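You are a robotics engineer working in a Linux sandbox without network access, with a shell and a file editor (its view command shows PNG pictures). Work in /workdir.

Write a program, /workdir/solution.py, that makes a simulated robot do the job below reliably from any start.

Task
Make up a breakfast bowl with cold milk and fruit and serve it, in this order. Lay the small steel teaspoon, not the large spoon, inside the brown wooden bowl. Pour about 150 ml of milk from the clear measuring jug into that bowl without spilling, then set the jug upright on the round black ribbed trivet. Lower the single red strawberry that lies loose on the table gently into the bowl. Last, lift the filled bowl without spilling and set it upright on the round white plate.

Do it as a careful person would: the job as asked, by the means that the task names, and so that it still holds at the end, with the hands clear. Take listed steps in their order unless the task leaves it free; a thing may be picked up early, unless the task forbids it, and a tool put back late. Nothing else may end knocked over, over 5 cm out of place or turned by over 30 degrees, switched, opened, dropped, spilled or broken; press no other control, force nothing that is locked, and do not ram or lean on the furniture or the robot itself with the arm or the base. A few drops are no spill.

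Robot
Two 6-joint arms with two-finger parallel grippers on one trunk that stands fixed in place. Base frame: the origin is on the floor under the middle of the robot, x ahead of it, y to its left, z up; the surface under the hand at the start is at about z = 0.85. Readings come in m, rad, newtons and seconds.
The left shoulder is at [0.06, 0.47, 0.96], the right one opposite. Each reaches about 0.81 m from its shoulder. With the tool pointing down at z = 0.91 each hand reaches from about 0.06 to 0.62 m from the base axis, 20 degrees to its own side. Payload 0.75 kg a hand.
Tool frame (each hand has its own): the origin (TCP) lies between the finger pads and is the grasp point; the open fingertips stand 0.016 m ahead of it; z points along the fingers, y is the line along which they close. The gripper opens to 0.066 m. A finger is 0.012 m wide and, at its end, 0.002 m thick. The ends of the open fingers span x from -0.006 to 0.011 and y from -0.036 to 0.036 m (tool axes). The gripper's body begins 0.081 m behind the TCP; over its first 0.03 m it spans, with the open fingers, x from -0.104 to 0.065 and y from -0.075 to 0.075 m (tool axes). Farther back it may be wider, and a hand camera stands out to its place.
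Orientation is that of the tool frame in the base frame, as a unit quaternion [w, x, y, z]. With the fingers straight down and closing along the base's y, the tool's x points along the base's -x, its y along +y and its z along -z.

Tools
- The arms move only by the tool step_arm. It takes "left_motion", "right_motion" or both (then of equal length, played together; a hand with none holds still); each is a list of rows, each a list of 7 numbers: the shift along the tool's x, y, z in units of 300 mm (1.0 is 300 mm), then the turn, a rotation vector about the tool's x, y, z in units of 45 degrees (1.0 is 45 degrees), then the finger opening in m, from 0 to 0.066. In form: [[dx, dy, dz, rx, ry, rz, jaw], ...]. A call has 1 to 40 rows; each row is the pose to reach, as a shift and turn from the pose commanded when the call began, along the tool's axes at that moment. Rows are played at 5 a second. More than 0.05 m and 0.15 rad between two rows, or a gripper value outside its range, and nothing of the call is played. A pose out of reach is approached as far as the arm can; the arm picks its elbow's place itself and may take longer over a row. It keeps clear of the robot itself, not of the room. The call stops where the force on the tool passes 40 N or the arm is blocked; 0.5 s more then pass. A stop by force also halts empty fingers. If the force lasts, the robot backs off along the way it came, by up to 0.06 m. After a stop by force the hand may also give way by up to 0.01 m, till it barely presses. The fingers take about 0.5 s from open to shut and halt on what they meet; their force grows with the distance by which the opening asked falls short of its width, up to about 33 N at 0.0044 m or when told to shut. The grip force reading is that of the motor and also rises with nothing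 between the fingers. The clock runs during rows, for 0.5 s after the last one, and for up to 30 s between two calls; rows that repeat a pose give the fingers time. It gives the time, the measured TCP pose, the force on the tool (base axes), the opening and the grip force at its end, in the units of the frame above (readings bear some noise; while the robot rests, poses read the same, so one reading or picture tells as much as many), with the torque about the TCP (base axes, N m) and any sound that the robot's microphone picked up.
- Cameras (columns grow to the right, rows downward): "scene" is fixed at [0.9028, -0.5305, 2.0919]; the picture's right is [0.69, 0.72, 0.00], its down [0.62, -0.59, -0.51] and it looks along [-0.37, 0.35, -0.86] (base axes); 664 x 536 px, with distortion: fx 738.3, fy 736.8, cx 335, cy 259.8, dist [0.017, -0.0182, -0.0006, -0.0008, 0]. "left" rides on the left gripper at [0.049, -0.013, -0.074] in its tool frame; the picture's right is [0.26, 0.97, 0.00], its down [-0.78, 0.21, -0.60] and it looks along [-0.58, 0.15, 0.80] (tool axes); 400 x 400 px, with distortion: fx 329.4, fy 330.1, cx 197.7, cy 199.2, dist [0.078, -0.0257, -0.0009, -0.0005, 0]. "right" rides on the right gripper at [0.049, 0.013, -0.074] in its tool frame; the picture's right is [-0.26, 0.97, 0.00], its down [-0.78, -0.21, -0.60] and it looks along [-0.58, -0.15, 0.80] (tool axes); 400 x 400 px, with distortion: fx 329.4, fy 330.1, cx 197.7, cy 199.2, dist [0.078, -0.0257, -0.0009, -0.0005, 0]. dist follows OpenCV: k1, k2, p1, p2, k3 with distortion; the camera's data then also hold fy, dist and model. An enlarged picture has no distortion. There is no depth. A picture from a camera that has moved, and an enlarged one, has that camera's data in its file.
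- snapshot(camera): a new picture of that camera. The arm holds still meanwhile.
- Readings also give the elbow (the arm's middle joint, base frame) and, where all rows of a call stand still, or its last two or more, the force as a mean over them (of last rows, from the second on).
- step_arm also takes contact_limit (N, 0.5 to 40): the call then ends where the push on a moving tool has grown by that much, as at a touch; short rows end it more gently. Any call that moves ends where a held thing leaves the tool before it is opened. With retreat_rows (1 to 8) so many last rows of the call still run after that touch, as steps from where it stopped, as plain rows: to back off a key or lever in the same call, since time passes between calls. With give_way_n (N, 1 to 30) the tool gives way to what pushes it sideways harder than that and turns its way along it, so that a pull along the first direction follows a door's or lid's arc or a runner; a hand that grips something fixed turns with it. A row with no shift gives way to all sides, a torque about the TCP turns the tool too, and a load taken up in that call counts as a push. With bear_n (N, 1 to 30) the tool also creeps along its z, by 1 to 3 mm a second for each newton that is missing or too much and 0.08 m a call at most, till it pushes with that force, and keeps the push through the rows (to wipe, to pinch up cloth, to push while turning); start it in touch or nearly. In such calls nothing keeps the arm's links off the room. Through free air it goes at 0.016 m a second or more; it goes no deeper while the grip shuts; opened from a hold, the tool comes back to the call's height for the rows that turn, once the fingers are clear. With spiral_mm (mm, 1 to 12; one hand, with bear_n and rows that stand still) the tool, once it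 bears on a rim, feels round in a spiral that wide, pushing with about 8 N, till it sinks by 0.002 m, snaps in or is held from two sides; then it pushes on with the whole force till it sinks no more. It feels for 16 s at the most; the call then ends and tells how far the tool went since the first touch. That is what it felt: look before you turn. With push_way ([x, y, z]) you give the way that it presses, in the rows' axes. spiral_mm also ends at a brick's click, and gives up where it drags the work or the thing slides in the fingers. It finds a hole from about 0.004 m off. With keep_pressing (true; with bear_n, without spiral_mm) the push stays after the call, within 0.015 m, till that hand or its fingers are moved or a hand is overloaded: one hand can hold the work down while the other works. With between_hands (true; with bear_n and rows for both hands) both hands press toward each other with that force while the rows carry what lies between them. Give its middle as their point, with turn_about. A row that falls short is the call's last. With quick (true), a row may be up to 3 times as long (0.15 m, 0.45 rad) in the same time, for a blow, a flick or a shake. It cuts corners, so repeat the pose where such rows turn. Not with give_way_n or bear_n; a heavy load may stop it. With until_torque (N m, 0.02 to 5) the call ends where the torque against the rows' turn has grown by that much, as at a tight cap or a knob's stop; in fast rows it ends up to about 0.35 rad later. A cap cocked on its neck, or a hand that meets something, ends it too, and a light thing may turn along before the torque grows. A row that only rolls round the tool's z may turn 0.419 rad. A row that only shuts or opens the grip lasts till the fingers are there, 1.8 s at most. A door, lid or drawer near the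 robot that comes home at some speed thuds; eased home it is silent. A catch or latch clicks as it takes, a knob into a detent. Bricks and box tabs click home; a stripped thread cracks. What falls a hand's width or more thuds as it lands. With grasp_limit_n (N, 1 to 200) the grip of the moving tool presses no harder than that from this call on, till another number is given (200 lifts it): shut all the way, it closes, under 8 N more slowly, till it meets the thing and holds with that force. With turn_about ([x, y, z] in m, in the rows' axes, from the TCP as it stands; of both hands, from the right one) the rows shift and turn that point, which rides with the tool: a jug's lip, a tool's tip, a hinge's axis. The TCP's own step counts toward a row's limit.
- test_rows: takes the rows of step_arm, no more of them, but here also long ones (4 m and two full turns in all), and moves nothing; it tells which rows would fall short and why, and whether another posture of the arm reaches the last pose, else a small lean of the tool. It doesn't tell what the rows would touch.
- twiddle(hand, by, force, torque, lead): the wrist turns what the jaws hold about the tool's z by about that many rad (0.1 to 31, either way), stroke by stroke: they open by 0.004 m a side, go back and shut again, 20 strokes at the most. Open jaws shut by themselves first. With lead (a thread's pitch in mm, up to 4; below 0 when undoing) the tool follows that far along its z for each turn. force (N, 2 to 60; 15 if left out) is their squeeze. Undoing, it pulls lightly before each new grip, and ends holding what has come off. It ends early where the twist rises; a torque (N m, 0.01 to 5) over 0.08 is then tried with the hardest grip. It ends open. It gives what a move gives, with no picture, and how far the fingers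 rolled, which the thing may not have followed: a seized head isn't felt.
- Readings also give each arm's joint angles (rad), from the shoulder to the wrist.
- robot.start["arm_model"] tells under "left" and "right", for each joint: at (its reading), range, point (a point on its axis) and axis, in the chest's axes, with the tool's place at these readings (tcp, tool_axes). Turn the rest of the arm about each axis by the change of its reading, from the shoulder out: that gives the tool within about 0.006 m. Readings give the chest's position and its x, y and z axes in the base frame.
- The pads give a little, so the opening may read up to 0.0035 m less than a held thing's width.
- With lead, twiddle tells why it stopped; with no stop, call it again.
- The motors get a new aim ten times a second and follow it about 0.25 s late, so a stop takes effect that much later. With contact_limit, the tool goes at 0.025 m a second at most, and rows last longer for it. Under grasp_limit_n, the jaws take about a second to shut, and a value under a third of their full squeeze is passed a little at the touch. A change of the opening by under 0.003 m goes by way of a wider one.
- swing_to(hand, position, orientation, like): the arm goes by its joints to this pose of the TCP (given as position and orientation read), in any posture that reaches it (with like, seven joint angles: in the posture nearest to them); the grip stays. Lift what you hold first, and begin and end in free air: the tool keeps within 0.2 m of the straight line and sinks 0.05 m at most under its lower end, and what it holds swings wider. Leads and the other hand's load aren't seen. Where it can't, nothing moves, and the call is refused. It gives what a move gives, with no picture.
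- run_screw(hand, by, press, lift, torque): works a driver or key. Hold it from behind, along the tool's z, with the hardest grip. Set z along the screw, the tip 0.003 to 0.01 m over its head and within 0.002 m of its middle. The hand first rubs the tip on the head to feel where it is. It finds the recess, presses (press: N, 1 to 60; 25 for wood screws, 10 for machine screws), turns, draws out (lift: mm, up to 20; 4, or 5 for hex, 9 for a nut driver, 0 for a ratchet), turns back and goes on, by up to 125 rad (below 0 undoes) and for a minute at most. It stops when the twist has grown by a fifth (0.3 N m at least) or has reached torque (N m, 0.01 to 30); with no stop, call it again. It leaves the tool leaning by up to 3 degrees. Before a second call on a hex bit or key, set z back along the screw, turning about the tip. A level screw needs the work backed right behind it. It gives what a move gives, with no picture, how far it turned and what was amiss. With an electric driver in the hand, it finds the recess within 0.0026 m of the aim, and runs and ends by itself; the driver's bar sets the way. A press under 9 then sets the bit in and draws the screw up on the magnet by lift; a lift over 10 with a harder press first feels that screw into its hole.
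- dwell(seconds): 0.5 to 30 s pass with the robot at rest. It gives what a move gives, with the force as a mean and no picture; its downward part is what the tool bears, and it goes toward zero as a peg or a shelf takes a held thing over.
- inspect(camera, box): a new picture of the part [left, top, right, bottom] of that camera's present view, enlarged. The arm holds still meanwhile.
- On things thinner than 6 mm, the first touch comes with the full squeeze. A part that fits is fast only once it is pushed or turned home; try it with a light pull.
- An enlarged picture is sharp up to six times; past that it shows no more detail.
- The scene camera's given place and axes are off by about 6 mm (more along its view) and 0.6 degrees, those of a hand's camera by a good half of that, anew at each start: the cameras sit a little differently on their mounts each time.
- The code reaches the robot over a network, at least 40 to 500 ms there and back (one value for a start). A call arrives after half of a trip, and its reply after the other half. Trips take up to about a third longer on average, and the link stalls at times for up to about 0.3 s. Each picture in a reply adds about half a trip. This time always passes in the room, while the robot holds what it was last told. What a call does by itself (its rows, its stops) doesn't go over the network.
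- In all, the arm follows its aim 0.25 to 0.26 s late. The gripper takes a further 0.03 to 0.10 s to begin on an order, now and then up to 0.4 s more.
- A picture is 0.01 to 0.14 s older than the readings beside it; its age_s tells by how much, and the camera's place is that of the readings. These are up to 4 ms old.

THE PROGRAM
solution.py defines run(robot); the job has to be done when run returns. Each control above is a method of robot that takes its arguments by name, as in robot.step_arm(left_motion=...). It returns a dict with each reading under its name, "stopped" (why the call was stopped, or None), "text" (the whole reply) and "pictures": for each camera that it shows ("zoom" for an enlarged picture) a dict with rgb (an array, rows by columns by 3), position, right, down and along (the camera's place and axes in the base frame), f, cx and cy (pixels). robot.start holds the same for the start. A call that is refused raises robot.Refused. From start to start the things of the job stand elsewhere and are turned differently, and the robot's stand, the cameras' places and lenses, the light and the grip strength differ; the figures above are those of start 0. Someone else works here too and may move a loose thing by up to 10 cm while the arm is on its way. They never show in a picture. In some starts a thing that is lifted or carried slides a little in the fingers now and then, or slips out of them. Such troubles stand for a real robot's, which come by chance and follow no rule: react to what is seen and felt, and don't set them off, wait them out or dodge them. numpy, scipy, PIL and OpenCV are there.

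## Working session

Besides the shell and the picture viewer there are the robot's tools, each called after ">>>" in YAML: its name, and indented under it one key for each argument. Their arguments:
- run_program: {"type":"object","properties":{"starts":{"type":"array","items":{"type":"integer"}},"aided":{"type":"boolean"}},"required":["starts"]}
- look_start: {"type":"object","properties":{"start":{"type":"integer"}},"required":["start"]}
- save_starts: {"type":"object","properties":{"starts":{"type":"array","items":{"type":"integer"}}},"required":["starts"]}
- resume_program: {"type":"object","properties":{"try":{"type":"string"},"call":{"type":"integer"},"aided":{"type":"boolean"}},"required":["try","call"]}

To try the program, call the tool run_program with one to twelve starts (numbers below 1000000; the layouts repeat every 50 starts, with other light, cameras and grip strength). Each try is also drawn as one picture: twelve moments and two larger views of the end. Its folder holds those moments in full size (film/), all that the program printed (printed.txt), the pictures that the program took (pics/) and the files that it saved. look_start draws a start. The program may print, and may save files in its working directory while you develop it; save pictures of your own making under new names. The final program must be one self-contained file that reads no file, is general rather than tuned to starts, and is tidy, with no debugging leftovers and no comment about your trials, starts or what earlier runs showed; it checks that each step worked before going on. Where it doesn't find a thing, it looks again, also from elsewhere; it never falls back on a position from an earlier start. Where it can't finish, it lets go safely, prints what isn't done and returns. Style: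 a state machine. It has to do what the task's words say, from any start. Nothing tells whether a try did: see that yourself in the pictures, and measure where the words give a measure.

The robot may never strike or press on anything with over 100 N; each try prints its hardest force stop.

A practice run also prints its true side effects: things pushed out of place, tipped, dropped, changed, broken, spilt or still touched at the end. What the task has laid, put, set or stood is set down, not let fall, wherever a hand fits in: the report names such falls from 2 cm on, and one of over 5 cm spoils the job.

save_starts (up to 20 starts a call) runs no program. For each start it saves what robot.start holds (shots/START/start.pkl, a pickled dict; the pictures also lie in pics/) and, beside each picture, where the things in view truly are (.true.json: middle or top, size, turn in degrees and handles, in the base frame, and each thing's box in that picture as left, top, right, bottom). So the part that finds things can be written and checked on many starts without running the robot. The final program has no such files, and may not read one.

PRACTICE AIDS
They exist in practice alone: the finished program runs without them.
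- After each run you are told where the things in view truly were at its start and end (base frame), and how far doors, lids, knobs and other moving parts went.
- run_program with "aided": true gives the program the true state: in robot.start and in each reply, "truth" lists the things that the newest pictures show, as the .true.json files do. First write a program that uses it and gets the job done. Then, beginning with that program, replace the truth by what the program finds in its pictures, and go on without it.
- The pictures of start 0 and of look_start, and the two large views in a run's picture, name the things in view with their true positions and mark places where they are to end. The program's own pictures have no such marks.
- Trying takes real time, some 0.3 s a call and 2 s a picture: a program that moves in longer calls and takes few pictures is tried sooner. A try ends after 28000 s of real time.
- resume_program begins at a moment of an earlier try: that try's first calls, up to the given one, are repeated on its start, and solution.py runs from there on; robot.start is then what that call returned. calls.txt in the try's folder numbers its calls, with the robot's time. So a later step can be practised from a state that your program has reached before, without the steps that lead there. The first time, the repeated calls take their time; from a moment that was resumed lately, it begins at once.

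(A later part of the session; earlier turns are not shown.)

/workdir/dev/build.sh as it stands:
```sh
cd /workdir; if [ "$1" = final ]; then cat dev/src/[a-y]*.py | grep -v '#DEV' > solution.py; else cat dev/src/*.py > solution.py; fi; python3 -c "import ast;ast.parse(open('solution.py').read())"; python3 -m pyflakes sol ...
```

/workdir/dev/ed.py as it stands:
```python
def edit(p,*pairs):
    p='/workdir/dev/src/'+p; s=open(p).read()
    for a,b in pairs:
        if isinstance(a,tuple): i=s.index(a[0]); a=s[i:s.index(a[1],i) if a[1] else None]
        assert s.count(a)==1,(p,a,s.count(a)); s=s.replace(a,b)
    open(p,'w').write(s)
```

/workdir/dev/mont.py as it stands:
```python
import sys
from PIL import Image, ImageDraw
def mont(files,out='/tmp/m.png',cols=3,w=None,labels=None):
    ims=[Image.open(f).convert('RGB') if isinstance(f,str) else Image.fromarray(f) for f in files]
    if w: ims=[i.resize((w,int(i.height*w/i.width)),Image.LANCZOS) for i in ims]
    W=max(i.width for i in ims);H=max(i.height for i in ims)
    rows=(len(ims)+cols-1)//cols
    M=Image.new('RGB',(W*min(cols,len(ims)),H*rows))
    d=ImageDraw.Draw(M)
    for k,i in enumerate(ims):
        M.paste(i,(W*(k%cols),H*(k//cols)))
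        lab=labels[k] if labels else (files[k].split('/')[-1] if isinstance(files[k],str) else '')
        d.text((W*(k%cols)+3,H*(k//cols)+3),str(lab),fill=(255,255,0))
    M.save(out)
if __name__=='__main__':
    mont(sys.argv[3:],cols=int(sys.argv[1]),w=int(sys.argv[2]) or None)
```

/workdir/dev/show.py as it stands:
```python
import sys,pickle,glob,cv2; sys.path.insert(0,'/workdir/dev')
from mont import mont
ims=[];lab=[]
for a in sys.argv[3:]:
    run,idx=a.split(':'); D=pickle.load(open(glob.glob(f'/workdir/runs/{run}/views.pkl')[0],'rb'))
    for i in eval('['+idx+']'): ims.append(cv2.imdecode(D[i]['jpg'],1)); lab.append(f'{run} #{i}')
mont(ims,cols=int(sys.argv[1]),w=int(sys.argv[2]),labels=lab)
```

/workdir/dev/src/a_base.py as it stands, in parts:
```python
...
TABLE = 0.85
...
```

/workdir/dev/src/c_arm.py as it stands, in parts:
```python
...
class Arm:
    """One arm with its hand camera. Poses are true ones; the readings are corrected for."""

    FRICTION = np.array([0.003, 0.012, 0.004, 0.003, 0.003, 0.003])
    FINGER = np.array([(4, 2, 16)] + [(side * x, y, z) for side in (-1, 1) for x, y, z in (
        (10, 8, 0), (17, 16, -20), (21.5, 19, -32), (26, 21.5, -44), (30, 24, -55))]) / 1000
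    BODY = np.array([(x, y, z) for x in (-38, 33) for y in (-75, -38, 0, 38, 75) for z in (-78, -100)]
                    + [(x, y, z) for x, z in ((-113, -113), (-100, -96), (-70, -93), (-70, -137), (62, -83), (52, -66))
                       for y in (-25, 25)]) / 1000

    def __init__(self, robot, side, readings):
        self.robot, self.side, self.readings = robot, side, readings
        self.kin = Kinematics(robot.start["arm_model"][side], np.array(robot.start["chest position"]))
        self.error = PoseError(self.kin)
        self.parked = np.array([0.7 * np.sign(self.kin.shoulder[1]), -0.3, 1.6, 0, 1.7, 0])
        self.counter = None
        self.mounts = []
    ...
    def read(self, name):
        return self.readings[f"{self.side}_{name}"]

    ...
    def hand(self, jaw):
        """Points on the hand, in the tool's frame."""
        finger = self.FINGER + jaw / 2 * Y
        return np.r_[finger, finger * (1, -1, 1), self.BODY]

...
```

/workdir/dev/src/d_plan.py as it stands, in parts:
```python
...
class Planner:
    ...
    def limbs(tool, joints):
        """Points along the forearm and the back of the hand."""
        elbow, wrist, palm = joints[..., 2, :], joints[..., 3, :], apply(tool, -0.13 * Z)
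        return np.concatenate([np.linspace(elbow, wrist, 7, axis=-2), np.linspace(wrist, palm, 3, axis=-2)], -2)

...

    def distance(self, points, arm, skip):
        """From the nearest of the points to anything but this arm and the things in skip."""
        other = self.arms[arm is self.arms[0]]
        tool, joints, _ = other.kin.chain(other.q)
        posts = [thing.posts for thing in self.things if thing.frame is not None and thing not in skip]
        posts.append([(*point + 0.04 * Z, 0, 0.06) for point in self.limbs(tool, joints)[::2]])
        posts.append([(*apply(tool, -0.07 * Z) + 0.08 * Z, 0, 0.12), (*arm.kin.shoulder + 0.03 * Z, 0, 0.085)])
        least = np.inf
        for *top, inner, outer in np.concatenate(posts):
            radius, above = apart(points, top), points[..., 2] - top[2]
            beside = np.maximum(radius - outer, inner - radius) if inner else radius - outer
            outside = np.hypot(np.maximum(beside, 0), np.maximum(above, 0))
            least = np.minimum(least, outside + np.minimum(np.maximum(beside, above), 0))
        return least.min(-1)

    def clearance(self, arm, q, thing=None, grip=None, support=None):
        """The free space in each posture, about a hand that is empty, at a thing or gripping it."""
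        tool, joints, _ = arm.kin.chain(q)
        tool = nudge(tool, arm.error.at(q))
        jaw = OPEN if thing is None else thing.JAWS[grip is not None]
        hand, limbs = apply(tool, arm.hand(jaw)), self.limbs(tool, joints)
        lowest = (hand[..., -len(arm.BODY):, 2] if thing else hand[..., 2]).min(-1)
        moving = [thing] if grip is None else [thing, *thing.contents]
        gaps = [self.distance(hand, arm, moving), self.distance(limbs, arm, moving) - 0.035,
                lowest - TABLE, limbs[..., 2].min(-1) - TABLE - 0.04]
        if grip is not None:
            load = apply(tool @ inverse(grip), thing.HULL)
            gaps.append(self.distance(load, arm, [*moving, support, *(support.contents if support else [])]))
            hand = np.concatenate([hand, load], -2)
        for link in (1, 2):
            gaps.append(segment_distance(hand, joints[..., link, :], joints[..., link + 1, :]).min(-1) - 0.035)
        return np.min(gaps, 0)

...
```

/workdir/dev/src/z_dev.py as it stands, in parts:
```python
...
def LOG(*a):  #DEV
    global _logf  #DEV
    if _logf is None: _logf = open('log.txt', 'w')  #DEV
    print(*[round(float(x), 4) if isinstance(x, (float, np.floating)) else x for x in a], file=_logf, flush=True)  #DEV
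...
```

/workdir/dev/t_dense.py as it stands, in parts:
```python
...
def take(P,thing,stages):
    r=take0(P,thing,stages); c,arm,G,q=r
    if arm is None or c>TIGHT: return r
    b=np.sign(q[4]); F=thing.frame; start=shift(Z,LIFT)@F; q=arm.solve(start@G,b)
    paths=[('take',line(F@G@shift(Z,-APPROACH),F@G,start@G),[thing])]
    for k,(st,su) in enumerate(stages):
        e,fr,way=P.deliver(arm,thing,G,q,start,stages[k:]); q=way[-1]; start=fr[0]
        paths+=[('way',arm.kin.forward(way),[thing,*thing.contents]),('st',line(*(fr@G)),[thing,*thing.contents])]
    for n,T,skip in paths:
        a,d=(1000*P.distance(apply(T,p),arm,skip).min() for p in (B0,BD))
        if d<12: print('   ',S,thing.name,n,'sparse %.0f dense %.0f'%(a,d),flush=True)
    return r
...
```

```bash
cd /workdir; cat > /tmp/e1.py <<'EOF'
exec(open('dev/ed.py').read())
edit('d_plan.py',('''    def distance(self, points, arm, skip):
        """From the nearest of the points to anything but this arm and the things in skip."""
''','''    def distance(self, points, arm, skip, hollow=False):
        """From the nearest point to anything but this arm and the things in skip, which count as solid or hollow."""
'''),("inner - radius) if inner else","inner - radius) if inner and hollow else"),
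("""        lowest = (hand[..., -len(arm.BODY):, 2] if thing else hand[..., 2]).min(-1)
""","""        fingers, body = np.split(hand, [-len(arm.BODY)], -2)
        lowest = (body if thing else hand)[..., 2].min(-1)
"""),
("""        gaps = [self.distance(hand, arm, moving), self.distance(limbs, arm, moving) - 0.035,
                lowest - TABLE, limbs[..., 2].min(-1) - TABLE - 0.04]
""","""        gaps = [self.distance(fingers, arm, moving, hollow=True), self.distance(body, arm, moving),
                self.distance(limbs, arm, moving) - 0.035, lowest - TABLE, limbs[..., 2].min(-1) - TABLE - 0.04]
"""))
EOF
python3 /tmp/e1.py; sed -i 's/^    r=take0(P,thing,stages); c,arm,G,q=r/&\n    if c>4: print("   ",S,thing.name,"cost %.1f"%c,flush=True)/' dev/t_dense.py
export OMP_NUM_THREADS=1 OPENBLAS_NUM_THREADS=1; (python3 dev/t_dense.py "range(0,25)" > /tmp/p0.txt 2>&1 &) ; python3 dev/t_dense.py "range(25,50)" > /tmp/p1.txt 2>&1; sleep 10; cat /tmp/p0.txt /tmp/p1.txt
```

```text
    1 teaspoon st sparse 2 dense 2
    5 strawberry st sparse 8 dense 10
    11 teaspoon st sparse 6 dense 9
    25 teaspoon take sparse 10 dense 9
    25 teaspoon st sparse 6 dense 9
    25 strawberry cost 14.6
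    29 teaspoon cost 13.7
    30 jug cost 4.3
    30 strawberry cost 4.1
    35 strawberry st sparse 13 dense 3
    36 teaspoon st sparse 6 dense 9
    38 strawberry st sparse 13 dense 4
    41 strawberry cost 16.7
    44 jug cost 7.0
```

```bash
cd /workdir; sed -i "s/'sparse %.0f dense %.0f'%(a,d),flush/'sparse %.0f dense %.0f'%(a,d),BD[P.distance(apply(T[-1],BD)[:,None],arm,skip).argmin()]*1000,T[-1][2],flush/" dev/t_dense.py; python3 dev/t_dense.py "[1,35,38]"
```

```text
    1 teaspoon st sparse 2 dense 2 [-38.  -37.5 -78. ] [ 0.839  0.    -0.545  0.905]
    35 strawberry st sparse 13 dense 3 [ 50.  -5. -68.] [-0.574  0.    -0.819  0.901]
    38 strawberry st sparse 13 dense 4 [ 51.714   5.    -70.143] [-0.574  0.    -0.819  0.901]
```

```bash
cd /workdir; sed -i 's/for y in (-25, 25)\]) \/ 1000/for y in (-25, 0, 25)]) \/ 1000/' dev/src/c_arm.py; sed -n 146,154p dev/src/c_arm.py; python3 dev/t_dense.py "[1,5,33,35,38,39,42]"; sh dev/build.sh; sed -n 110,327p dev/src/a_base.py
```

```text
    FRICTION = np.array([0.003, 0.012, 0.004, 0.003, 0.003, 0.003])
    FINGER = np.array([(4, 2, 16)] + [(side * x, y, z) for side in (-1, 1) for x, y, z in (
        (10, 8, 0), (17, 16, -20), (21.5, 19, -32), (26, 21.5, -44), (30, 24, -55))]) / 1000
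    BODY = np.array([(x, y, z) for x in (-38, 33) for y in (-75, -38, 0, 38, 75) for z in (-78, -100)]
                    + [(x, y, z) for x, z in ((-113, -113), (-100, -96), (-70, -93), (-70, -137), (62, -83), (52, -66))
                       for y in (-25, 0, 25)]) / 1000

    def __init__(self, robot, side, readings):
    1 teaspoon st sparse 2 dense 2 [-38.  -37.5 -78. ] [ 0.839  0.    -0.545  0.905]
    5 strawberry st sparse 8 dense 10 [ 50. -25. -68.] [-0.574  0.    -0.819  0.896]
1741 solution.py


# ---------------------------------------------------------------- pictures

def blur(image, sigma):
    return cv2.GaussianBlur(image, (0, 0), sigma)


def pixels(image, uv):
    """Interpolated values at uv; NaN outside the picture."""
    flat = uv.reshape(-1, 2).astype(np.float32)
    padded = np.pad(flat, ((0, -len(flat) % 1024), (0, 0))).reshape(-1, 1024, 2)
    values = cv2.remap(image, padded, None, cv2.INTER_LINEAR, borderValue=(np.nan,) * 4)
    values = values.reshape((-1,) + image.shape[2:])[:len(flat)]
    return values.reshape(uv.shape[:-1] + image.shape[2:])


def steepest_drop(profiles, offsets):
    """Where each profile falls fastest, nearer places preferred, and by how much."""
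    drop = np.nan_to_num(profiles[:, :-4] - profiles[:, 4:])
    at = offsets[2:-2]
    best = np.argmax(drop * np.exp(-0.5 * (at / offsets[-1]) ** 2), 1)
    return at[best], drop[np.arange(len(best)), best]


class View:
    """A picture with its lens and the pose of its camera."""

    def __init__(self, data):
        self.rgb = np.asarray(data["rgb"], np.float32)
        axes = np.stack([data["right"], data["down"], data["along"]], 1)
        self.pose = pose(Rotation.from_matrix(axes).as_matrix(), data["position"])
        self.focal = np.array([data["f"], data.get("fy", data["f"])], float)
        self.centre = np.array([data["cx"], data["cy"]], float)
        self.dist = np.array(data.get("dist", np.zeros(5)), float)

    def placed(self, frame):
        other = copy.copy(self)
        other.pose = frame
        return other

    @property
    def eye(self):
        return self.pose[:3, 3]

    def project(self, points):
        local = (np.asarray(points) - self.eye) @ self.pose[:3, :3]
        xy = local[..., :2] / np.maximum(local[..., 2:], 1e-3)
        if self.dist.any():
            k1, k2, p1, p2, k3 = self.dist
            x, y = np.clip(xy[..., 0], -2, 2), np.clip(xy[..., 1], -2, 2)
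            r2 = np.minimum(x * x + y * y, 1.2)
            k = 1 + r2 * (k1 + r2 * (k2 + r2 * k3))
            xy = np.stack([x * k + 2 * p1 * x * y + p2 * (r2 + 2 * x * x),
                           y * k + 2 * p2 * x * y + p1 * (r2 + 2 * y * y)], -1)
        return xy * self.focal + self.centre

    def sample(self, image, points):
        return pixels(image, self.project(points))

    def shows(self, points, obstacles):
        """The share of the points that lie in the picture and behind none of these clouds of points."""
        free = np.ones(self.rgb.shape[:2], np.float32)
        for cloud in obstacles:
            if ((cloud - self.eye) @ self.pose[:3, 2]).min() > 0.005:
                cv2.fillConvexPoly(free, cv2.convexHull(self.project(cloud).astype(np.int32)), 0)
        return np.nan_to_num(self.sample(free, points)).mean()

    def footprint(self, point):
        """The size of a pixel at that point."""
        return norm(point - self.eye) / self.focal[0]

    @cached_property
    def soft(self):
        return blur(self.rgb, 0.9)

    @cached_property
    def bright(self):
        return np.log(self.soft.mean(2) + 20)

    @cached_property
    def dark(self):
        return -np.log(self.soft.max(2) + 60)

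    @cached_property
    def white(self):
        return np.log(self.soft.min(2) + 60)

    @cached_property
    def saturation(self):
        return (self.soft.max(2) - self.soft.min(2)) / (self.soft.max(2) + 10)

    @cached_property
    def brown(self):
        red, blue = self.soft[..., 0], self.soft[..., 2]
        return np.minimum((red - blue) / (red + blue + 10), 0.32)

    @cached_property
    def red(self):
        return np.clip(self.soft @ np.float32([1, -2.5, 1]) / (self.soft[..., 0] + 30), 0.2, 0.5)

    @cached_property
    def green(self):
        return self.soft[..., 1] / (self.soft[..., ::2].max(2) + 10)

    @cached_property
    def busy(self):
        return cv2.morphologyEx(self.bright - blur(self.bright, 4), cv2.MORPH_GRADIENT, np.ones((15, 15)))

    @cached_property
    def slants(self):
        """Cosine and sine of twice each edge's direction, fading out for faint edges."""
        down, across = np.gradient(self.bright)
        return np.dstack([down ** 2 - across ** 2, -2 * down * across]) / (down ** 2 + across ** 2 + 6e-5)[..., None]

    def alignment(self, curves, slack=0.0):
        """How well the picture's edges run along these curves, piece by piece, from -1 to 1."""
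        uv = self.project(curves)
        slant = 2 * bearing(np.diff(uv, axis=-2))
        field = blur(self.slants, np.clip(slack / self.footprint(curves.reshape(-1, 3)[0]), 0.8, 5))
        seen = np.nan_to_num(pixels(field, (uv[..., 1:, :] + uv[..., :-1, :]) / 2))
        return seen[..., 0] * np.cos(slant) + seen[..., 1] * np.sin(slant)


class CounterMap:
    """The fine grain of the counter seen from above, by which a hand camera finds its pose."""

    CELL = 0.001
    GRID = table_grid(np.arange(0.15, 0.95, CELL), np.arange(-0.6, 0.68, CELL))
    PATCH = 20

    def __init__(self, views):
        total = np.zeros(self.GRID.shape[:2], np.float32)
        count = total.copy()
        for view in views:
            window, grain, valid = self.grain(view, self.bare(view))
            total[window] += grain
            count[window] += valid
        self.image = total / np.maximum(count, 1)
        self.known = cv2.blur(np.minimum(count, 1), (2 * self.PATCH + 1,) * 2)

    @staticmethod
    def bare(view):
        """Log brightness where the picture may show bare counter, else NaN."""
        smooth, level = blur(view.bright, 1.2), view.soft.mean(2)
        slope = np.hypot(cv2.Sobel(smooth, -1, 1, 0), cv2.Sobel(smooth, -1, 0, 1)) / 8
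        other = (view.saturation > 0.27) | (slope > 0.028) | (view.soft.min(2) > 252)
        other |= level < 0.45 * np.percentile(level, 90)
        other[[0, -1]] = other[:, [0, -1]] = True
        other = cv2.dilate(other.astype(np.uint8), np.ones((7, 7), np.uint8))
        return np.where(other, np.float32(np.nan), view.bright)

    def grain(self, view, bare):
        """The window of the map that the view covers, the grain it shows there and where that is valid."""
        seen = np.argwhere(np.isfinite(view.sample(bare, self.GRID[::8, ::8]))) * 8
        low, high = (np.maximum(seen.min(0) - 16, 0), seen.max(0) + 16) if len(seen) else ((0, 0), (8, 8))
        window = np.s_[low[0]:high[0], low[1]:high[1]]
        flat = view.sample(bare, self.GRID[window])
        valid = np.isfinite(flat).astype(np.float32)

        def mean(image, sigma):
            return blur(image, sigma) / (blur(valid, sigma) + 1e-6) * valid

        flat = np.nan_to_num(flat)
        grain = mean(flat, 0.9) - mean(flat, 5)
        grain -= mean(grain, 5)
        return window, np.clip(grain / (np.sqrt(mean(grain ** 2, 8)) + 0.0025), -2.5, 2.5), valid

    def matches(self, view, bare, reach):
        """Pairs of points: where the view puts a patch of the counter, and where the map has it."""
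        window, grain, valid = self.grain(view, bare)
        half, side = self.PATCH, 2 * self.PATCH + 1
        usable = (cv2.blur(valid, (side, side)) > 0.45) & (self.known[window] > 0.3)
        stride = int(np.clip(np.sqrt(usable.sum() / 200), 8, 30))
        padded = np.pad(self.image, reach)
        pairs = []
        for i in range(0, len(grain) - side, stride):
            for j in range(0, grain.shape[1] - side, stride):
                if not usable[i + half, j + half]:
                    continue
                patch = grain[i:i + side, j:j + side]
                top, left = window[0].start + i, window[1].start + j
                area = padded[top:top + side + 2 * reach, left:left + side + 2 * reach]
                score = cv2.matchTemplate(area, patch, cv2.TM_CCORR) / (norm(patch) + 1e-6)
                a, b = np.unravel_index(np.argmax(score), score.shape)
                if score[a, b] > 6 and 0 < a < 2 * reach and 0 < b < 2 * reach:
                    peak = np.array([score[a - 1:a + 2, b], score[a, b - 1:b + 2]])
                    fine = 0.5 * (peak @ [1, 0, -1]) / (peak @ [1, -2, 1] - 1e-9)
                    point = self.GRID[top + half, left + half]
                    pairs.append([point, point + np.r_[fine + (a, b) - reach, 0] * self.CELL])
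        return np.reshape(pairs, (-1, 2, 3))

    def locate(self, view, reach):
        """The camera's pose, with the matched rays and points; None if too little matches."""
        bare, guess, twist = self.bare(view), view.pose, np.zeros(6)
        for reach, tolerance in ((reach, 0.004), (12, 0.002), (6, 0.0013)):
            camera = nudge(guess, twist)
            pairs = self.matches(view.placed(camera), bare, reach)
            if len(pairs) < 12:
                return None
            agree = cv2.findHomography(pairs[:, 0, :2], pairs[:, 1, :2], cv2.RANSAC, tolerance)[1][:, 0] > 0
            if agree.sum() < 12:
                return None
            rays, points = unit(apply(inverse(camera), pairs[agree, 0])), pairs[agree, 1]
            twist = least_squares(
                lambda x: np.r_[sighting_error(nudge(guess, x), rays, points), x[:3] / 0.01, x[3:] / 0.04],
                twist, loss="soft_l1", x_scale=1e-3).x
        if len(points) < 50 or agree.mean() < 0.6 or np.abs(twist[:3]).max() > 0.05 or np.abs(twist[3:]).max() > 0.2:
            return None
        return nudge(guess, twist), rays, points


def sighting_error(camera, rays, points):
    """How far the rays miss their points, in units of the matching noise."""
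    local = apply(inverse(camera), points)
    distance = norm(local, axis=1, keepdims=True)
    return ((local - rays * distance) / (0.0003 + 0.0006 * distance)).ravel()
```

```bash
cd /workdir; cat >> dev/src/z_dev.py <<'EOF'
_unload = Arm.unload  #DEV HOOK
def _unload2(self, slipped=False):  #DEV HOOK
    thing = _unload(self, slipped)  #DEV HOOK
    if not slipped and thing.name in ('teaspoon', 'strawberry') and not hasattr(thing, 'hooked'): thing.hooked = 1; thing.retakes = 3; LOG('HOOK retake')  #DEV HOOK
    return thing  #DEV HOOK
Arm.unload = _unload2  #DEV HOOK
EOF
sh dev/build.sh
```

```text
1747 solution.py
```

>>> run_program:
  starts: [128,5,130,138,2,10]
  aided: true

```text
start 128: the program ran to its end; ended at 675 s after 455 calls; force stops 0; side effects: none; picture: runs/018_start128/film.png
truly, at the start (base frame, m): teaspoon middle [0.31, -0.02, 0.857], turned -90.0 degrees; wooden bowl middle [0.519, 0.007, 0.882], turned -91.0 degrees; measuring jug middle [0.372, 0.235, 0.922], turned -31.0 degrees; trivet top [0.663, 0.236, 0.868], turned 53.0 degrees; strawberry middle [0.308, -0.148, 0.863], turned -3.0 degrees; side plate middle [0.512, -0.249, 0.86], turned 164.0 degrees; trivet middle [0.663, 0.236, 0.859], turned 53.0 degrees
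truly, at the end (base frame, m): teaspoon middle [0.542, -0.227, 0.902], turned -152.0 degrees; wooden bowl middle [0.511, -0.246, 0.888], turned -125.0 degrees; measuring jug middle [0.659, 0.218, 0.94], turned -121.0 degrees; trivet top [0.663, 0.236, 0.868], turned 53.0 degrees; strawberry middle [0.488, -0.262, 0.879], turned 27.0 degrees; side plate middle [0.512, -0.249, 0.86], turned 164.0 degrees
truly, parts that move: kitchen scale tare button slides from 0 (shut) to 2 (open) mm: -0 at the start, -0 to -0 on the way, -0 at the end; left hot plate heat dial turns from 210 (shut) to 0 (open) degrees: 210 at the start, 210 to 210 on the way, 210 at the end
While trying to pick up the teaspoon: the teaspoon is no longer where it was.
While trying to pick up the teaspoon: the teaspoon slipped out of the fingers.
While trying to pick up the strawberry: the strawberry is no longer where it was.
While trying to pick up the strawberry: the strawberry is no longer where it was.
While trying to pick up the strawberry: the strawberry is no longer where it was.
Breakfast is served, with about 149 ml of milk.

start 5: the program ran to its end; ended at 548 s after 407 calls; force stops 0; side effects: none; picture: runs/018_start5/film.png
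truly, at the start (base frame, m): teaspoon middle [0.345, -0.006, 0.857], turned 117.0 degrees; wooden bowl middle [0.495, 0.006, 0.882], turned 2.0 degrees; measuring jug middle [0.387, 0.31, 0.922], turned -8.0 degrees; trivet top [0.67, 0.288, 0.868], turned 154.0 degrees; strawberry middle [0.294, -0.257, 0.863], turned 112.0 degrees; side plate middle [0.47, -0.247, 0.86], turned 150.0 degrees
truly, at the end (base frame, m): teaspoon middle [0.471, -0.274, 0.9], turned 98.0 degrees; wooden bowl middle [0.465, -0.247, 0.888], turned -25.0 degrees; measuring jug middle [0.681, 0.303, 0.94], turned 77.0 degrees; trivet top [0.67, 0.288, 0.868], turned 154.0 degrees; strawberry middle [0.476, -0.208, 0.882], turned -170.0 degrees; side plate middle [0.47, -0.247, 0.86], turned 150.0 degrees
truly, parts that move: kitchen scale tare button slides from 0 (shut) to 2 (open) mm: -0 at the start, -0 to -0 on the way, -0 at the end; left hot plate heat dial turns from 210 (shut) to 0 (open) degrees: 210 at the start, 210 to 210 on the way, 210 at the end; right hot plate heat dial turns from 210 (shut) to 0 (open) degrees: 210 at the start, 210 to 210 on the way, 210 at the end; dial turns from 0 (shut) to 355 (open) degrees: 0 at the start, 0 to 0 on the way, 0 at the end
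While trying to pick up the strawberry: the strawberry is no longer where it was.
While trying to pick up the strawberry: there is no way to hold the strawberry that will do.
While trying to pick up the strawberry: there is no way to hold the strawberry that will do.
Breakfast is served, with about 151 ml of milk.

start 130: the program ran to its end; ended at 617 s after 422 calls; force stops 0; side effects: none; picture: runs/018_start130/film.png
truly, at the start (base frame, m): teaspoon middle [0.288, -0.028, 0.857], turned -33.0 degrees; wooden bowl middle [0.522, -0.032, 0.882], turned -168.0 degrees; measuring jug middle [0.315, 0.232, 0.922], turned 56.0 degrees; trivet top [0.556, 0.256, 0.868], turned -31.0 degrees; strawberry middle [0.263, -0.286, 0.863], turned 47.0 degrees; side plate middle [0.429, -0.28, 0.86], turned 172.0 degrees; trivet middle [0.556, 0.256, 0.859], turned -31.0 degrees
truly, at the end (base frame, m): teaspoon middle [0.427, -0.255, 0.898], turned -81.0 degrees; wooden bowl middle [0.43, -0.273, 0.888], turned -157.0 degrees; measuring jug middle [0.572, 0.265, 0.94], turned 62.0 degrees; trivet top [0.556, 0.256, 0.868], turned -31.0 degrees; strawberry middle [0.426, -0.311, 0.881], turned 168.0 degrees; side plate middle [0.429, -0.28, 0.86], turned 172.0 degrees
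truly, parts that move: left hot plate heat dial turns from 210 (shut) to 0 (open) degrees: 210 at the start, 210 to 210 on the way, 210 at the end; kitchen scale tare button slides from 0 (shut) to 2 (open) mm: -0 at the start, -0 to -0 on the way, -0 at the end
While trying to pick up the strawberry: the strawberry is no longer where it was.
While trying to pick up the strawberry: the strawberry is no longer where it was.
While trying to pick up the strawberry: the strawberry is no longer where it was.
Breakfast is served, with about 149 ml of milk.

start 138: the program ran to its end; ended at 747 s after 486 calls; force stops 0; side effects: strawberry was let fall 2 cm into its place; picture: runs/018_start138/film.png
truly, at the start (base frame, m): teaspoon middle [0.246, -0.044, 0.857], turned 90.0 degrees; wooden bowl middle [0.403, 0.031, 0.882], turned -92.0 degrees; measuring jug middle [0.322, 0.283, 0.922], turned 77.0 degrees; trivet top [0.556, 0.272, 0.868], turned -169.0 degrees; strawberry middle [0.244, -0.191, 0.863], turned -7.0 degrees; side plate middle [0.393, -0.214, 0.86], turned 1.0 degrees; trivet middle [0.556, 0.272, 0.859], turned -169.0 degrees
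truly, at the end (base frame, m): teaspoon middle [0.392, -0.241, 0.902], turned 82.0 degrees; wooden bowl middle [0.398, -0.207, 0.888], turned -70.0 degrees; measuring jug middle [0.551, 0.245, 0.94], turned -120.0 degrees; trivet top [0.556, 0.272, 0.868], turned -169.0 degrees; strawberry middle [0.426, -0.185, 0.875], turned 138.0 degrees; side plate middle [0.393, -0.214, 0.86], turned 1.0 degrees
truly, parts that move: kitchen scale tare button slides from 0 (shut) to 2 (open) mm: -0 at the start, -0 to -0 on the way, -0 at the end; left hot plate heat dial turns from 210 (shut) to 0 (open) degrees: 210 at the start, 210 to 210 on the way, 210 at the end; right hot plate heat dial turns from 210 (shut) to 0 (open) degrees: 210 at the start, 210 to 210 on the way, 210 at the end
While trying to pour the milk: the jug slid in the fingers.
While trying to set the jug on the trivet: the jug slipped out of the fingers.
While trying to set the bowl on the plate: the wooden bowl slid in the fingers.
Breakfast is served, with about 149 ml of milk.

start 2: the program ran to its end; ended at 732 s after 461 calls; force stops 0; side effects: spilled 6 ml or g; something was spilt; picture: runs/018_start2/film.png
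truly, at the start (base frame, m): teaspoon middle [0.281, -0.039, 0.857], turned 108.0 degrees; wooden bowl middle [0.446, -0.044, 0.882], turned -82.0 degrees; measuring jug middle [0.336, 0.186, 0.922], turned 22.0 degrees; trivet top [0.59, 0.282, 0.868], turned -173.0 degrees; strawberry middle [0.271, -0.3, 0.863], turned 163.0 degrees; side plate middle [0.42, -0.261, 0.86], turned 95.0 degrees; trivet middle [0.59, 0.282, 0.859], turned -173.0 degrees
truly, at the end (base frame, m): teaspoon middle [0.445, -0.259, 0.898], turned 176.0 degrees; wooden bowl middle [0.426, -0.261, 0.888], turned -105.0 degrees; measuring jug middle [0.598, 0.299, 0.94], turned 78.0 degrees; trivet top [0.59, 0.282, 0.868], turned -173.0 degrees; strawberry middle [0.403, -0.229, 0.88], turned -136.0 degrees; side plate middle [0.42, -0.261, 0.86], turned 95.0 degrees
truly, parts that move: kitchen scale tare button slides from 0 (shut) to 2 (open) mm: -0 at the start, -0 to -0 on the way, -0 at the end; left hot plate heat dial turns from 210 (shut) to 0 (open) degrees: 210 at the start, 210 to 210 on the way, 210 at the end; right hot plate heat dial turns from 210 (shut) to 0 (open) degrees: 210 at the start, 210 to 210 on the way, 210 at the end
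While trying to pick up the strawberry: the strawberry is no longer where it was.
While trying to pick up the strawberry: the arm is held up.
While trying to pick up the strawberry: the strawberry is no longer where it was.
Breakfast is served, with about 153 ml of milk.

start 10: the program ran to its end; ended at 876 s after 539 calls; force stops 0; side effects: spilled 14 ml or g; something was spilt; picture: runs/018_start10/film.png
truly, at the start (base frame, m): teaspoon middle [0.267, 0.055, 0.857], turned 116.0 degrees; wooden bowl middle [0.429, 0.047, 0.882], turned 91.0 degrees; measuring jug middle [0.338, 0.265, 0.922], turned 176.0 degrees; trivet top [0.602, 0.326, 0.868], turned -145.0 degrees; strawberry middle [0.272, -0.216, 0.863], turned -37.0 degrees; side plate middle [0.474, -0.214, 0.86], turned 147.0 degrees; trivet middle [0.602, 0.326, 0.859], turned -145.0 degrees
truly, at the end (base frame, m): teaspoon middle [0.492, -0.222, 0.898], turned 162.0 degrees; wooden bowl middle [0.475, -0.218, 0.888], turned 69.0 degrees; measuring jug middle [0.617, 0.331, 0.94], turned 102.0 degrees; trivet top [0.602, 0.326, 0.868], turned -145.0 degrees; strawberry middle [0.49, -0.218, 0.874], turned 74.0 degrees; side plate middle [0.474, -0.214, 0.86], turned 147.0 degrees
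truly, parts that move: kitchen scale tare button slides from 0 (shut) to 2 (open) mm: -0 at the start, -0 to -0 on the way, -0 at the end; left hot plate heat dial turns from 210 (shut) to 0 (open) degrees: 210 at the start, 210 to 210 on the way, 210 at the end; right hot plate heat dial turns from 210 (shut) to 0 (open) degrees: 210 at the start, 210 to 210 on the way, 210 at the end
While trying to pick up the teaspoon: the teaspoon is no longer where it was.
While trying to set the jug on the trivet: the jug slid in the fingers.
While trying to pick up the strawberry: the strawberry is no longer where it was.
While trying to pick up the strawberry: the strawberry is no longer where it was.
While trying to see where the strawberry is: row 14 steps farther than a row can; nothing moved.
While trying to see where the strawberry is: row 13 steps farther than a row can; nothing moved.
Breakfast is served, with about 153 ml of milk.
```

```bash
cd /workdir; grep -n -E "^==|TROUBLE|HOOK|opened|lifted|brought|set down|hang|picture|width|plan |STOP" runs/018_start10/log.txt | cut -c1-150 | sed -e 's/ cpu.*//' | tail -n +14
```

```text
78:   plan 0.0379 right lean 13.0 cam up -0.0 [0.908 0.543 1.111 0.023 1.289 1.442]
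101:   width 0.005 32.6
104:   lifted #42 true-est [13 -17 -5] yaw 87 tilt 5/0.5 0.0045
105:== PARK_BOWL 133.1
111:   hang 0.012 0.8134 0.0426 [0.0 0.0 -12.0 | 0.0 0.0 0.0]
113:   hang 0.0072 0.8004 0.0278 [-1.0 -1.8 -6.5 | -1.8 1.0 0.0]
115:   hang 0.01 0.8127 0.0667 [0.0 0.0 -10.0 | 0.0 0.0 0.0]
117:   hang 0.0114 0.8033 0.0097 [-1.0 -1.8 -10.5 | -1.8 0.9 0.0]
118:   brought #47 true-est [13 -18 -6] yaw 87 tilt 4/0.2 0.0045
140:   set down #48 true-est [12 -17 -0] yaw 88 tilt 0/0.6
142:   opened [-2.8 -5.7 9.7 | -1.0 0.7 -0.4] #49 true-est [12 -18 -0] yaw 87 tilt 0/0.6
143:== CHECK_SPOON 159.6
159:== TAKE_SPOON 172.1
160:   plan 16.8079 left lean 15.0 cam up 0.2588 [-1.015  0.453  1.504 -2.373 -0.636 -1.08 ]
180:TROUBLE the teaspoon is no longer where it was
181:   picture 67
182:== CHECK_SPOON 204.9
248:== TAKE_SPOON 312.9
249:   plan 16.5761 left lean 15.0 cam up 0.2588 [-1.039  0.481  1.47   0.833  0.681  1.954]
274:   width 0.0058 33.5
277:   lifted #90 true-est [4 -10 -4] yaw -1 tilt 29/31.3 0.0058
278:== LAY_SPOON 354.1
288:   brought #91 true-est [4 -12 -3] yaw -1 tilt 25/27.3 0.0058
296:   opened [-0.6 2.0 30.8 | 1.4 1.0 0.1] #94 true-est [5 -11 -4] yaw -1 tilt 29/27.3
297:== CHECK_SPOON 370.7
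323:== CHECK_JUG 415.1
329:== TAKE_JUG 415.1
335:   plan 0.9291 left lean 42.0 cam up 0.6691 [-1.129  0.304  1.577  0.364  1.91   0.511]
356:   width 0.0096 32.8
359:   lifted #116 true-est [15 -11 -10] yaw -1 tilt 7/0.3 0.0095
360:== POUR 446.6
366:   hang 0.007 0.6122 0.0 [-3.2 -0.0 -5.3 | -0.0 2.0 -0.0]
368:   hang 0.007 0.5432 0.0 [-2.9 1.4 -5.3 | 0.8 1.8 -0.0]
370:   hang 0.011 0.5257 0.1051 [-1.2 3.0 -9.3 | 1.9 0.8 0.0]
372:   hang 0.0285 0.507 0.2554 [2.1 9.7 -23.5 | 5.9 -1.3 -0.0]
373:   brought #121 true-est [22 -19 -10] yaw -1 tilt 7/0.1 0.0096
435:== STAND_JUG 516.2
441:   hang 0.0368 0.6126 0.2535 [3.7 16.5 -29.4 | 9.8 -2.2 0.0]
443:TROUBLE the jug slid in the fingers
444:   picture 148
445:== STAND_JUG 520.1
451:   hang 0.0394 0.3268 0.1855 [8.0 35.6 -25.6 | 17.6 -4.0 -0.0]
453:   hang 0.0462 0.3704 0.1432 [3.6 45.2 -30.0 | 21.9 -1.8 0.0]
455:   hang 0.0556 0.3432 0.1033 [-4.5 31.7 -43.4 | 15.8 2.2 0.0]
457:   hang 0.0278 0.3203 0.0748 [-2.4 7.1 -24.6 | 3.8 1.3 -0.0]
458:   brought #153 true-est [22 -18 18] yaw -0 tilt 5/0.2 0.0092
479:   set down #156 true-est [20 -19 20] yaw -0 tilt 5/0.8
481:   opened [-12.1 -0.7 8.4 | -0.4 0.6 0.4] #157 true-est [24 -25 17] yaw -3 tilt 0/0.8
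482:== CHECK_JUG 548.3
488:== CHECK_BERRY 561.3
493:== TAKE_BERRY 561.3
494:   plan 2.9245 right lean 35.0 cam up -0.5736 [ 0.416  0.195  1.901  0.528  1.416 -2.236]
515:   width 0.0312 4.5
517:   lifted #169 true-est [11 -5 -1] yaw 1 tilt 21/0.6 0.0312
518:== LOWER_BERRY 594.0
526:   brought #170 true-est [16 -10 -3] yaw 1 tilt 21/0.1 0.0312
536:HOOK retake
538:   opened [-2.2 -9.3 4.7 | -3.5 4.1 -1.5] #173 true-est [15 5 -29] yaw -109 tilt 141/1.1
539:== CHECK_BERRY 618.0
545:== TAKE_BERRY 629.1
546:   plan 31.2842 left lean 35.0 cam up 0.5736 [-0.698  0.357  1.626  2.706 -0.656  0.785]
553:TROUBLE the strawberry is no longer where it was
554:   picture 179
555:== CHECK_BERRY 651.1
561:== TAKE_BERRY 663.5
562:   plan 30.9964 left lean 35.0 cam up -0.5736 [-0.706  0.385  1.561 -0.416  0.697  0.756]
579:TROUBLE the strawberry is no longer where it was
580:   picture 187
581:== CHECK_BERRY 699.0
583:TROUBLE row 14 steps farther than a row can; nothing moved
584:   picture 188
585:== CHECK_BERRY 702.5
587:TROUBLE row 13 steps farther than a row can; nothing moved
588:   picture 189
589:== CHECK_BERRY 705.5
596:== TAKE_BERRY 717.9
597:== FETCH_BOWL 717.9
598:   plan 0.0564 right lean 13.0 cam up -0.0 [ 0.815  0.438  1.272 -0.031  1.232  1.709]
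626:   width 0.005 33.1
629:   lifted #200 true-est [8 -13 -5] yaw 85 tilt 5/0.2 0.0046
630:== PARK_BOWL 763.7
634:   hang 0.0092 0.9497 0.0 [-3.1 -2.9 -6.9 | -2.8 2.9 -0.0]
636:   hang 0.0084 1.0091 0.0 [-3.0 -2.9 -7.0 | -2.8 2.9 -0.0]
638:   hang 0.0071 0.9523 0.0 [-3.1 -2.9 -5.0 | -2.7 2.9 -0.0]
640:   hang 0.0072 0.9091 0.0 [-3.1 -2.9 -4.9 | -2.7 2.9 -0.0]
641:   brought #205 true-est [8 -14 -5] yaw 85 tilt 5/0.1 0.0048
660:   set down #206 true-est [8 -12 2] yaw 85 tilt 0/0.4
662:   opened [-5.0 -5.7 -0.8 | -1.7 1.2 -0.1] #207 true-est [8 -12 2] yaw 85 tilt 0/0.4
663:== CHECK_BERRY 789.0
669:== CHECK_BOWL 801.8
673:== TAKE_BOWL 801.8
677:   plan 0.2906 right lean 13.0 cam up -0.0 [ 0.921  0.538  1.107 -0.055  1.301  1.821]
700:   width 0.0051 33.0
703:   lifted #219 true-est [10 -15 -6] yaw 86 tilt 6/0.5 0.0046
704:== SERVE 835.8
708:   hang 0.0112 0.9258 0.0146 [-3.1 -2.8 -8.9 | -2.7 3.0 0.0]
710:   hang 0.0052 0.9384 0.0 [-1.6 -1.3 -4.5 | -1.3 1.6 0.0]
712:   hang 0.008 0.9641 0.0235 [0.0 0.0 -8.0 | 0.0 0.0 0.0]
714:   hang 0.0082 0.9777 0.0 [-3.6 -1.9 -7.0 | -1.9 3.5 -0.0]
715:   brought #224 true-est [8 -10 -8] yaw 85 tilt 5/1.3 0.0046
740:   set down #227 true-est [9 -9 -1] yaw 84 tilt 0/0.7
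742:   opened [-7.6 -1.9 13.5 | -0.4 0.8 0.3] #228 true-est [9 -9 -1] yaw 84 tilt 0/0.7
743:== CHECK_BOWL 865.9
```

```bash
cd /workdir; grep -n -E "^==|TROUBLE|HOOK|opened|lifted|brought|set down|picture|width|plan |STOP" runs/018_start2/log.txt | cut -c1-150 | sed -e 's/ cpu.*//' | tail -n +30
```

```text
219:== CHECK_JUG 282.8
225:== TAKE_JUG 282.8
231:   plan 1.2737 left lean 42.0 cam up -0.6691 [-0.279 -0.149  2.132 -0.844  0.803  1.313]
255:   width 0.0097 32.9
258:   lifted #75 true-est [9 -12 -3] yaw 1 tilt 3/0.2 0.0097
259:== POUR 322.4
272:   brought #80 true-est [11 -10 -5] yaw 1 tilt 3/0.8 0.0097
339:== STAND_JUG 396.3
352:   brought #112 true-est [9 -6 -5] yaw 2 tilt 3/0.8 0.0094
377:   set down #115 true-est [9 -8 1] yaw 2 tilt 0/0.7
379:   opened [-12.6 3.9 3.4 | 0.9 1.1 -0.6] #116 true-est [8 -7 1] yaw 3 tilt 0/0.7
380:== CHECK_JUG 428.2
386:== CHECK_BERRY 437.3
391:== TAKE_BERRY 437.3
392:   plan 1.8591 right lean 18.0 cam up 0.309 [ 1.079 -0.231  2.272 -0.372  1.113 -1.433]
415:   width 0.0306 5.1
417:   lifted #128 true-est [7 -17 0] yaw 12 tilt 21/0.4 0.0306
418:== LOWER_BERRY 475.2
426:   brought #129 true-est [7 -10 2] yaw 9 tilt 20/0.2 0.0306
437:HOOK retake
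439:   opened [0.7 -1.9 44.0 | -0.0 0.3 -0.3] #132 true-est [-32 -34 -8] yaw -177 tilt 147/0.5
440:== CHECK_BERRY 498.8
446:== TAKE_BERRY 515.0
447:   plan 23.4201 right lean 35.0 cam up -0.5736 [ 0.617  0.665  1.072  0.596  1.362 -1.629]
465:TROUBLE the strawberry is no longer where it was
466:   picture 140
467:== CHECK_BERRY 546.7
473:== TAKE_BERRY 560.0
474:   plan 31.1615 right lean 35.0 cam up 0.5736 [ 1.063  0.392  1.56   2.65  -0.744  0.775]
488:TROUBLE the arm is held up
489:   picture 146
490:== CHECK_BERRY 590.2
496:== TAKE_BERRY 601.7
497:   plan 20.0478 right lean 35.0 cam up -0.5736 [ 1.009  0.318  1.653 -0.46   0.641  0.712]
512:TROUBLE the strawberry is no longer where it was
513:   picture 154
514:== CHECK_BERRY 625.1
520:== CHECK_BOWL 637.0
524:== TAKE_BOWL 637.0
528:   plan 0.3425 right lean 22.0768 cam up 0.3011 [ 0.839  0.484  1.231 -0.2    1.054 -2.074]
556:   width 0.0053 32.9
559:   lifted #166 true-est [10 -15 -2] yaw -87 tilt 3/0.5 0.0053
560:== SERVE 683.2
573:   brought #171 true-est [7 -18 -6] yaw -87 tilt 4/0.2 0.0053
597:   set down #174 true-est [8 -18 -1] yaw -88 tilt 1/0.8
599:   opened [-10.1 -2.0 12.4 | -0.2 1.1 0.2] #175 true-est [9 -18 -1] yaw -90 tilt 0/0.8
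600:== CHECK_BOWL 718.3
```

```bash
cd /workdir; sed -n '518,590p' runs/018_start10/log.txt | cut -c1-170; python3 dev/show.py 4 400 018_start10:157,170,171,173,174,179,186,187,188,189,190,228
```

```text
== LOWER_BERRY 594.0 cpu 137.2614 wall 861.9467
   present plate 536 share 1.0 ratio 2.6668
   present wooden bowl 536 share 1.0 ratio 2.6521
   present jug 536 share 1.0 ratio 2.0127
   carry 2.8438 height 0.0955
   part [0.4 -1.4 1.2 | 0.1 -0.3 0.1] bend 1.6149
   part [0.9 -1.0 -0.1 | -0.4 -0.0 0.1] bend 1.4057
   part [3.3 -1.1 0.3 | -0.1 0.0 -0.5] bend 0.9167
   brought #170 true-est [16 -10 -3] yaw 1 tilt 21/0.1 0.0312
   right look 145 err [-15.8 15.5 8.6 | 1.2 -0.9 0.9] new [0.4 0.3 0.7 | -0.1 0.1 0.1] sd [2.2 2.3 2.2 | 0.1 0.1 0.1]
   gone? #172 true-est [11 -12 1] yaw 86 tilt 0/0.0
   present wooden bowl 400 share 0.3211 ratio 2.1099
   present wooden bowl 536 share 0.7914 ratio 2.4104
      step right [0.442 0.026 0.915] [2.4 2.3 2.0 | -0.2 -0.3 -0.5] [2.8, 2.8, 6.3]
      step right [0.442 0.026 0.901] [2.8 5.1 11.5 | 1.3 -1.0 0.4] [7.3, 9.2, 16.3]
      step right [0.442 0.026 0.901] [1.8 3.1 10.6 | 0.9 -1.6 0.6] [8.6, 13.2, 19.7]
      step right [0.442 0.026 0.901] [1.2 0.9 9.9 | 0.7 -1.1 0.4] [-4.2, -5.4, 19.1]
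      step right [0.442 0.026 0.901] [0.9 0.6 10.0 | 0.7 -0.8 0.1] [-5.9, -9.3, 20.8]
HOOK retake
      step right [0.443 0.026 0.961] [-2.2 -9.3 -45.3 | -3.5 4.1 -1.5] [-9.4, -10.4, -4.7]
   opened [-2.2 -9.3 4.7 | -3.5 4.1 -1.5] #173 true-est [15 5 -29] yaw -109 tilt 141/1.1
== CHECK_BERRY 618.0 cpu 138.2935 wall 901.7113
      step right [ 0.415 -0.007  0.976] [2.0 -1.7 -10.1 | -0.5 0.5 -0.4] [13.4, 17.6, -2.0]
   present plate 536 share 1.0 ratio 2.727
   fit wooden bowl scene 0.6582 [0.453 0.025 0.85 ] [1.3 -0.3 0.0 | 0.0 0.0 0.0] #174 true-est [12 -13 1] yaw 86 tilt 0/0.0
   present jug 536 share 1.0 ratio 2.0124
   fit strawberry scene 0.6161 [0.445 0.066 0.86 ] [-5.0 34.4 2.5 | 0.0 0.0 69.0] #175 true-est [19 -30 -4] yaw -178 tilt 141/0.0
== TAKE_BERRY 629.1 cpu 139.2403 wall 916.1588
   plan 31.2842 left lean 35.0 cam up 0.5736 [-0.698  0.357  1.626  2.706 -0.656  0.785]
   left look 85 err [-10.9 21.7 1.1 | 0.4 2.5 1.0] new [-1.5 2.1 -2.3 | 1.3 1.6 -0.1] sd [1.7 1.7 1.3 | 0.6 0.8 0.3]
      step left [0.431 0.1   0.931] [-1.3 -1.3 -0.0 | -0.1 0.1 -0.3] [-8.9, 9.4, 4.3]
   left look: no match
   gone? #178 true-est [21 -32 -4] yaw -178 tilt 141/0.0
   present strawberry 400 share 1.0 ratio 0.6294
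   present strawberry 536 share 1.0 ratio 0.561
TROUBLE the strawberry is no longer where it was
   picture 179
== CHECK_BERRY 651.1 cpu 150.4153 wall 950.2493
      step left [0.415 0.136 0.988] [1.9 -1.2 -7.9 | 0.1 0.6 -0.2] [13.7, -12.5, -1.6]
   present plate 536 share 1.0 ratio 2.7221
   fit wooden bowl scene 0.655 [0.454 0.023 0.85 ] [1.1 -1.4 0.0 | 0.0 0.0 0.0] #180 true-est [12 -12 1] yaw 86 tilt 0/0.0
   present jug 536 share 1.0 ratio 2.0245
   fit strawberry scene 0.6168 [0.447 0.063 0.86 ] [0.6 -1.4 -0.2 | 0.0 0.0 0.0] #181 true-est [19 -29 -4] yaw -178 tilt 141/0.0
== TAKE_BERRY 663.5 cpu 151.0994 wall 972.6018
   plan 30.9964 left lean 35.0 cam up -0.5736 [-0.706  0.385  1.561 -0.416  0.697  0.756]
   left look 59 err [-8.2 18.8 2.0 | -1.0 0.3 1.5] new [1.5 -1.8 -0.7 | 0.0 0.0 0.0] sd [3.0 3.7 5.0 | 1.8 1.2 0.6]
      step left [0.435 0.091 0.935] [0.7 3.2 -1.9 | 0.6 0.1 0.3] [-13.9, 14.4, 9.3]
   left look 109 err [-6.8 18.8 0.6 | -1.0 0.1 1.2] new [2.1 -1.1 -2.3 | 0.1 -0.2 -0.2] sd [2.0 2.2 3.0 | 1.0 0.7 0.3]
   gone? #184 true-est [20 -32 -4] yaw -175 tilt 141/0.0
   present strawberry 400 share 1.0 ratio 1.081
   present strawberry 536 share 1.0 ratio 0.561
      step left [0.442 0.076 0.91 ] [0.5 0.2 -5.3 | 0.3 0.6 -0.0] [-12.2, 12.5, 3.7]
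      step left [0.442 0.076 0.91 ] [1.4 -1.9 -4.4 | 0.1 0.0 0.2] [7.8, -5.1, 1.9]
      step left [0.442 0.076 0.91 ] [0.7 -1.3 -5.0 | 0.1 0.1 0.0] [13.2, -13.0, -1.5]
      step left [0.442 0.076 0.91 ] [-1.3 1.2 -5.3 | 0.3 0.6 0.1] [16.2, -13.6, -2.7]
      step left [0.442 0.076 0.91 ] [-0.4 1.3 -1.8 | 0.2 0.1 0.2] [3.8, -3.7, -6.9]
      step left [0.442 0.076 0.91 ] [-0.5 0.9 -1.0 | 0.2 0.0 -0.1] [4.3, -3.9, -7.2]
   left look 73 err [-17.0 21.6 12.7 | 2.9 1.6 1.1] new [-9.2 2.0 10.7 | 3.8 1.3 -0.3] sd [3.3 3.9 5.5 | 2.2 1.5 0.7]
   gone? #186 true-est [53 -83 -5] yaw 160 tilt 147/0.0
   present strawberry 400 share 1.0 ratio 0.2463
   present strawberry 536 share 1.0 ratio 1.0673
TROUBLE the strawberry is no longer where it was
   picture 187
== CHECK_BERRY 699.0 cpu 164.2162 wall 1055.1631
      step left [0.425 0.114 0.967] [0.8 -0.6 2.1 | -0.5 -0.3 -0.4] [13.7, -12.6, -1.5]
TROUBLE row 14 steps farther than a row can; nothing moved
   picture 188
== CHECK_BERRY 702.5 cpu 164.5605 wall 1062.9508
      step left [0.411 0.15  1.027] [-0.2 1.8 2.1 | -0.3 -0.0 0.3] [12.8, -10.9, -0.1]
TROUBLE row 13 steps farther than a row can; nothing moved
   picture 189
== CHECK_BERRY 705.5 cpu 164.8281 wall 1067.7466
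      step left [0.395 0.19  1.086] [-1.3 2.8 0.4 | 0.1 0.1 0.3] [0.3, -0.3, -10.0]
```

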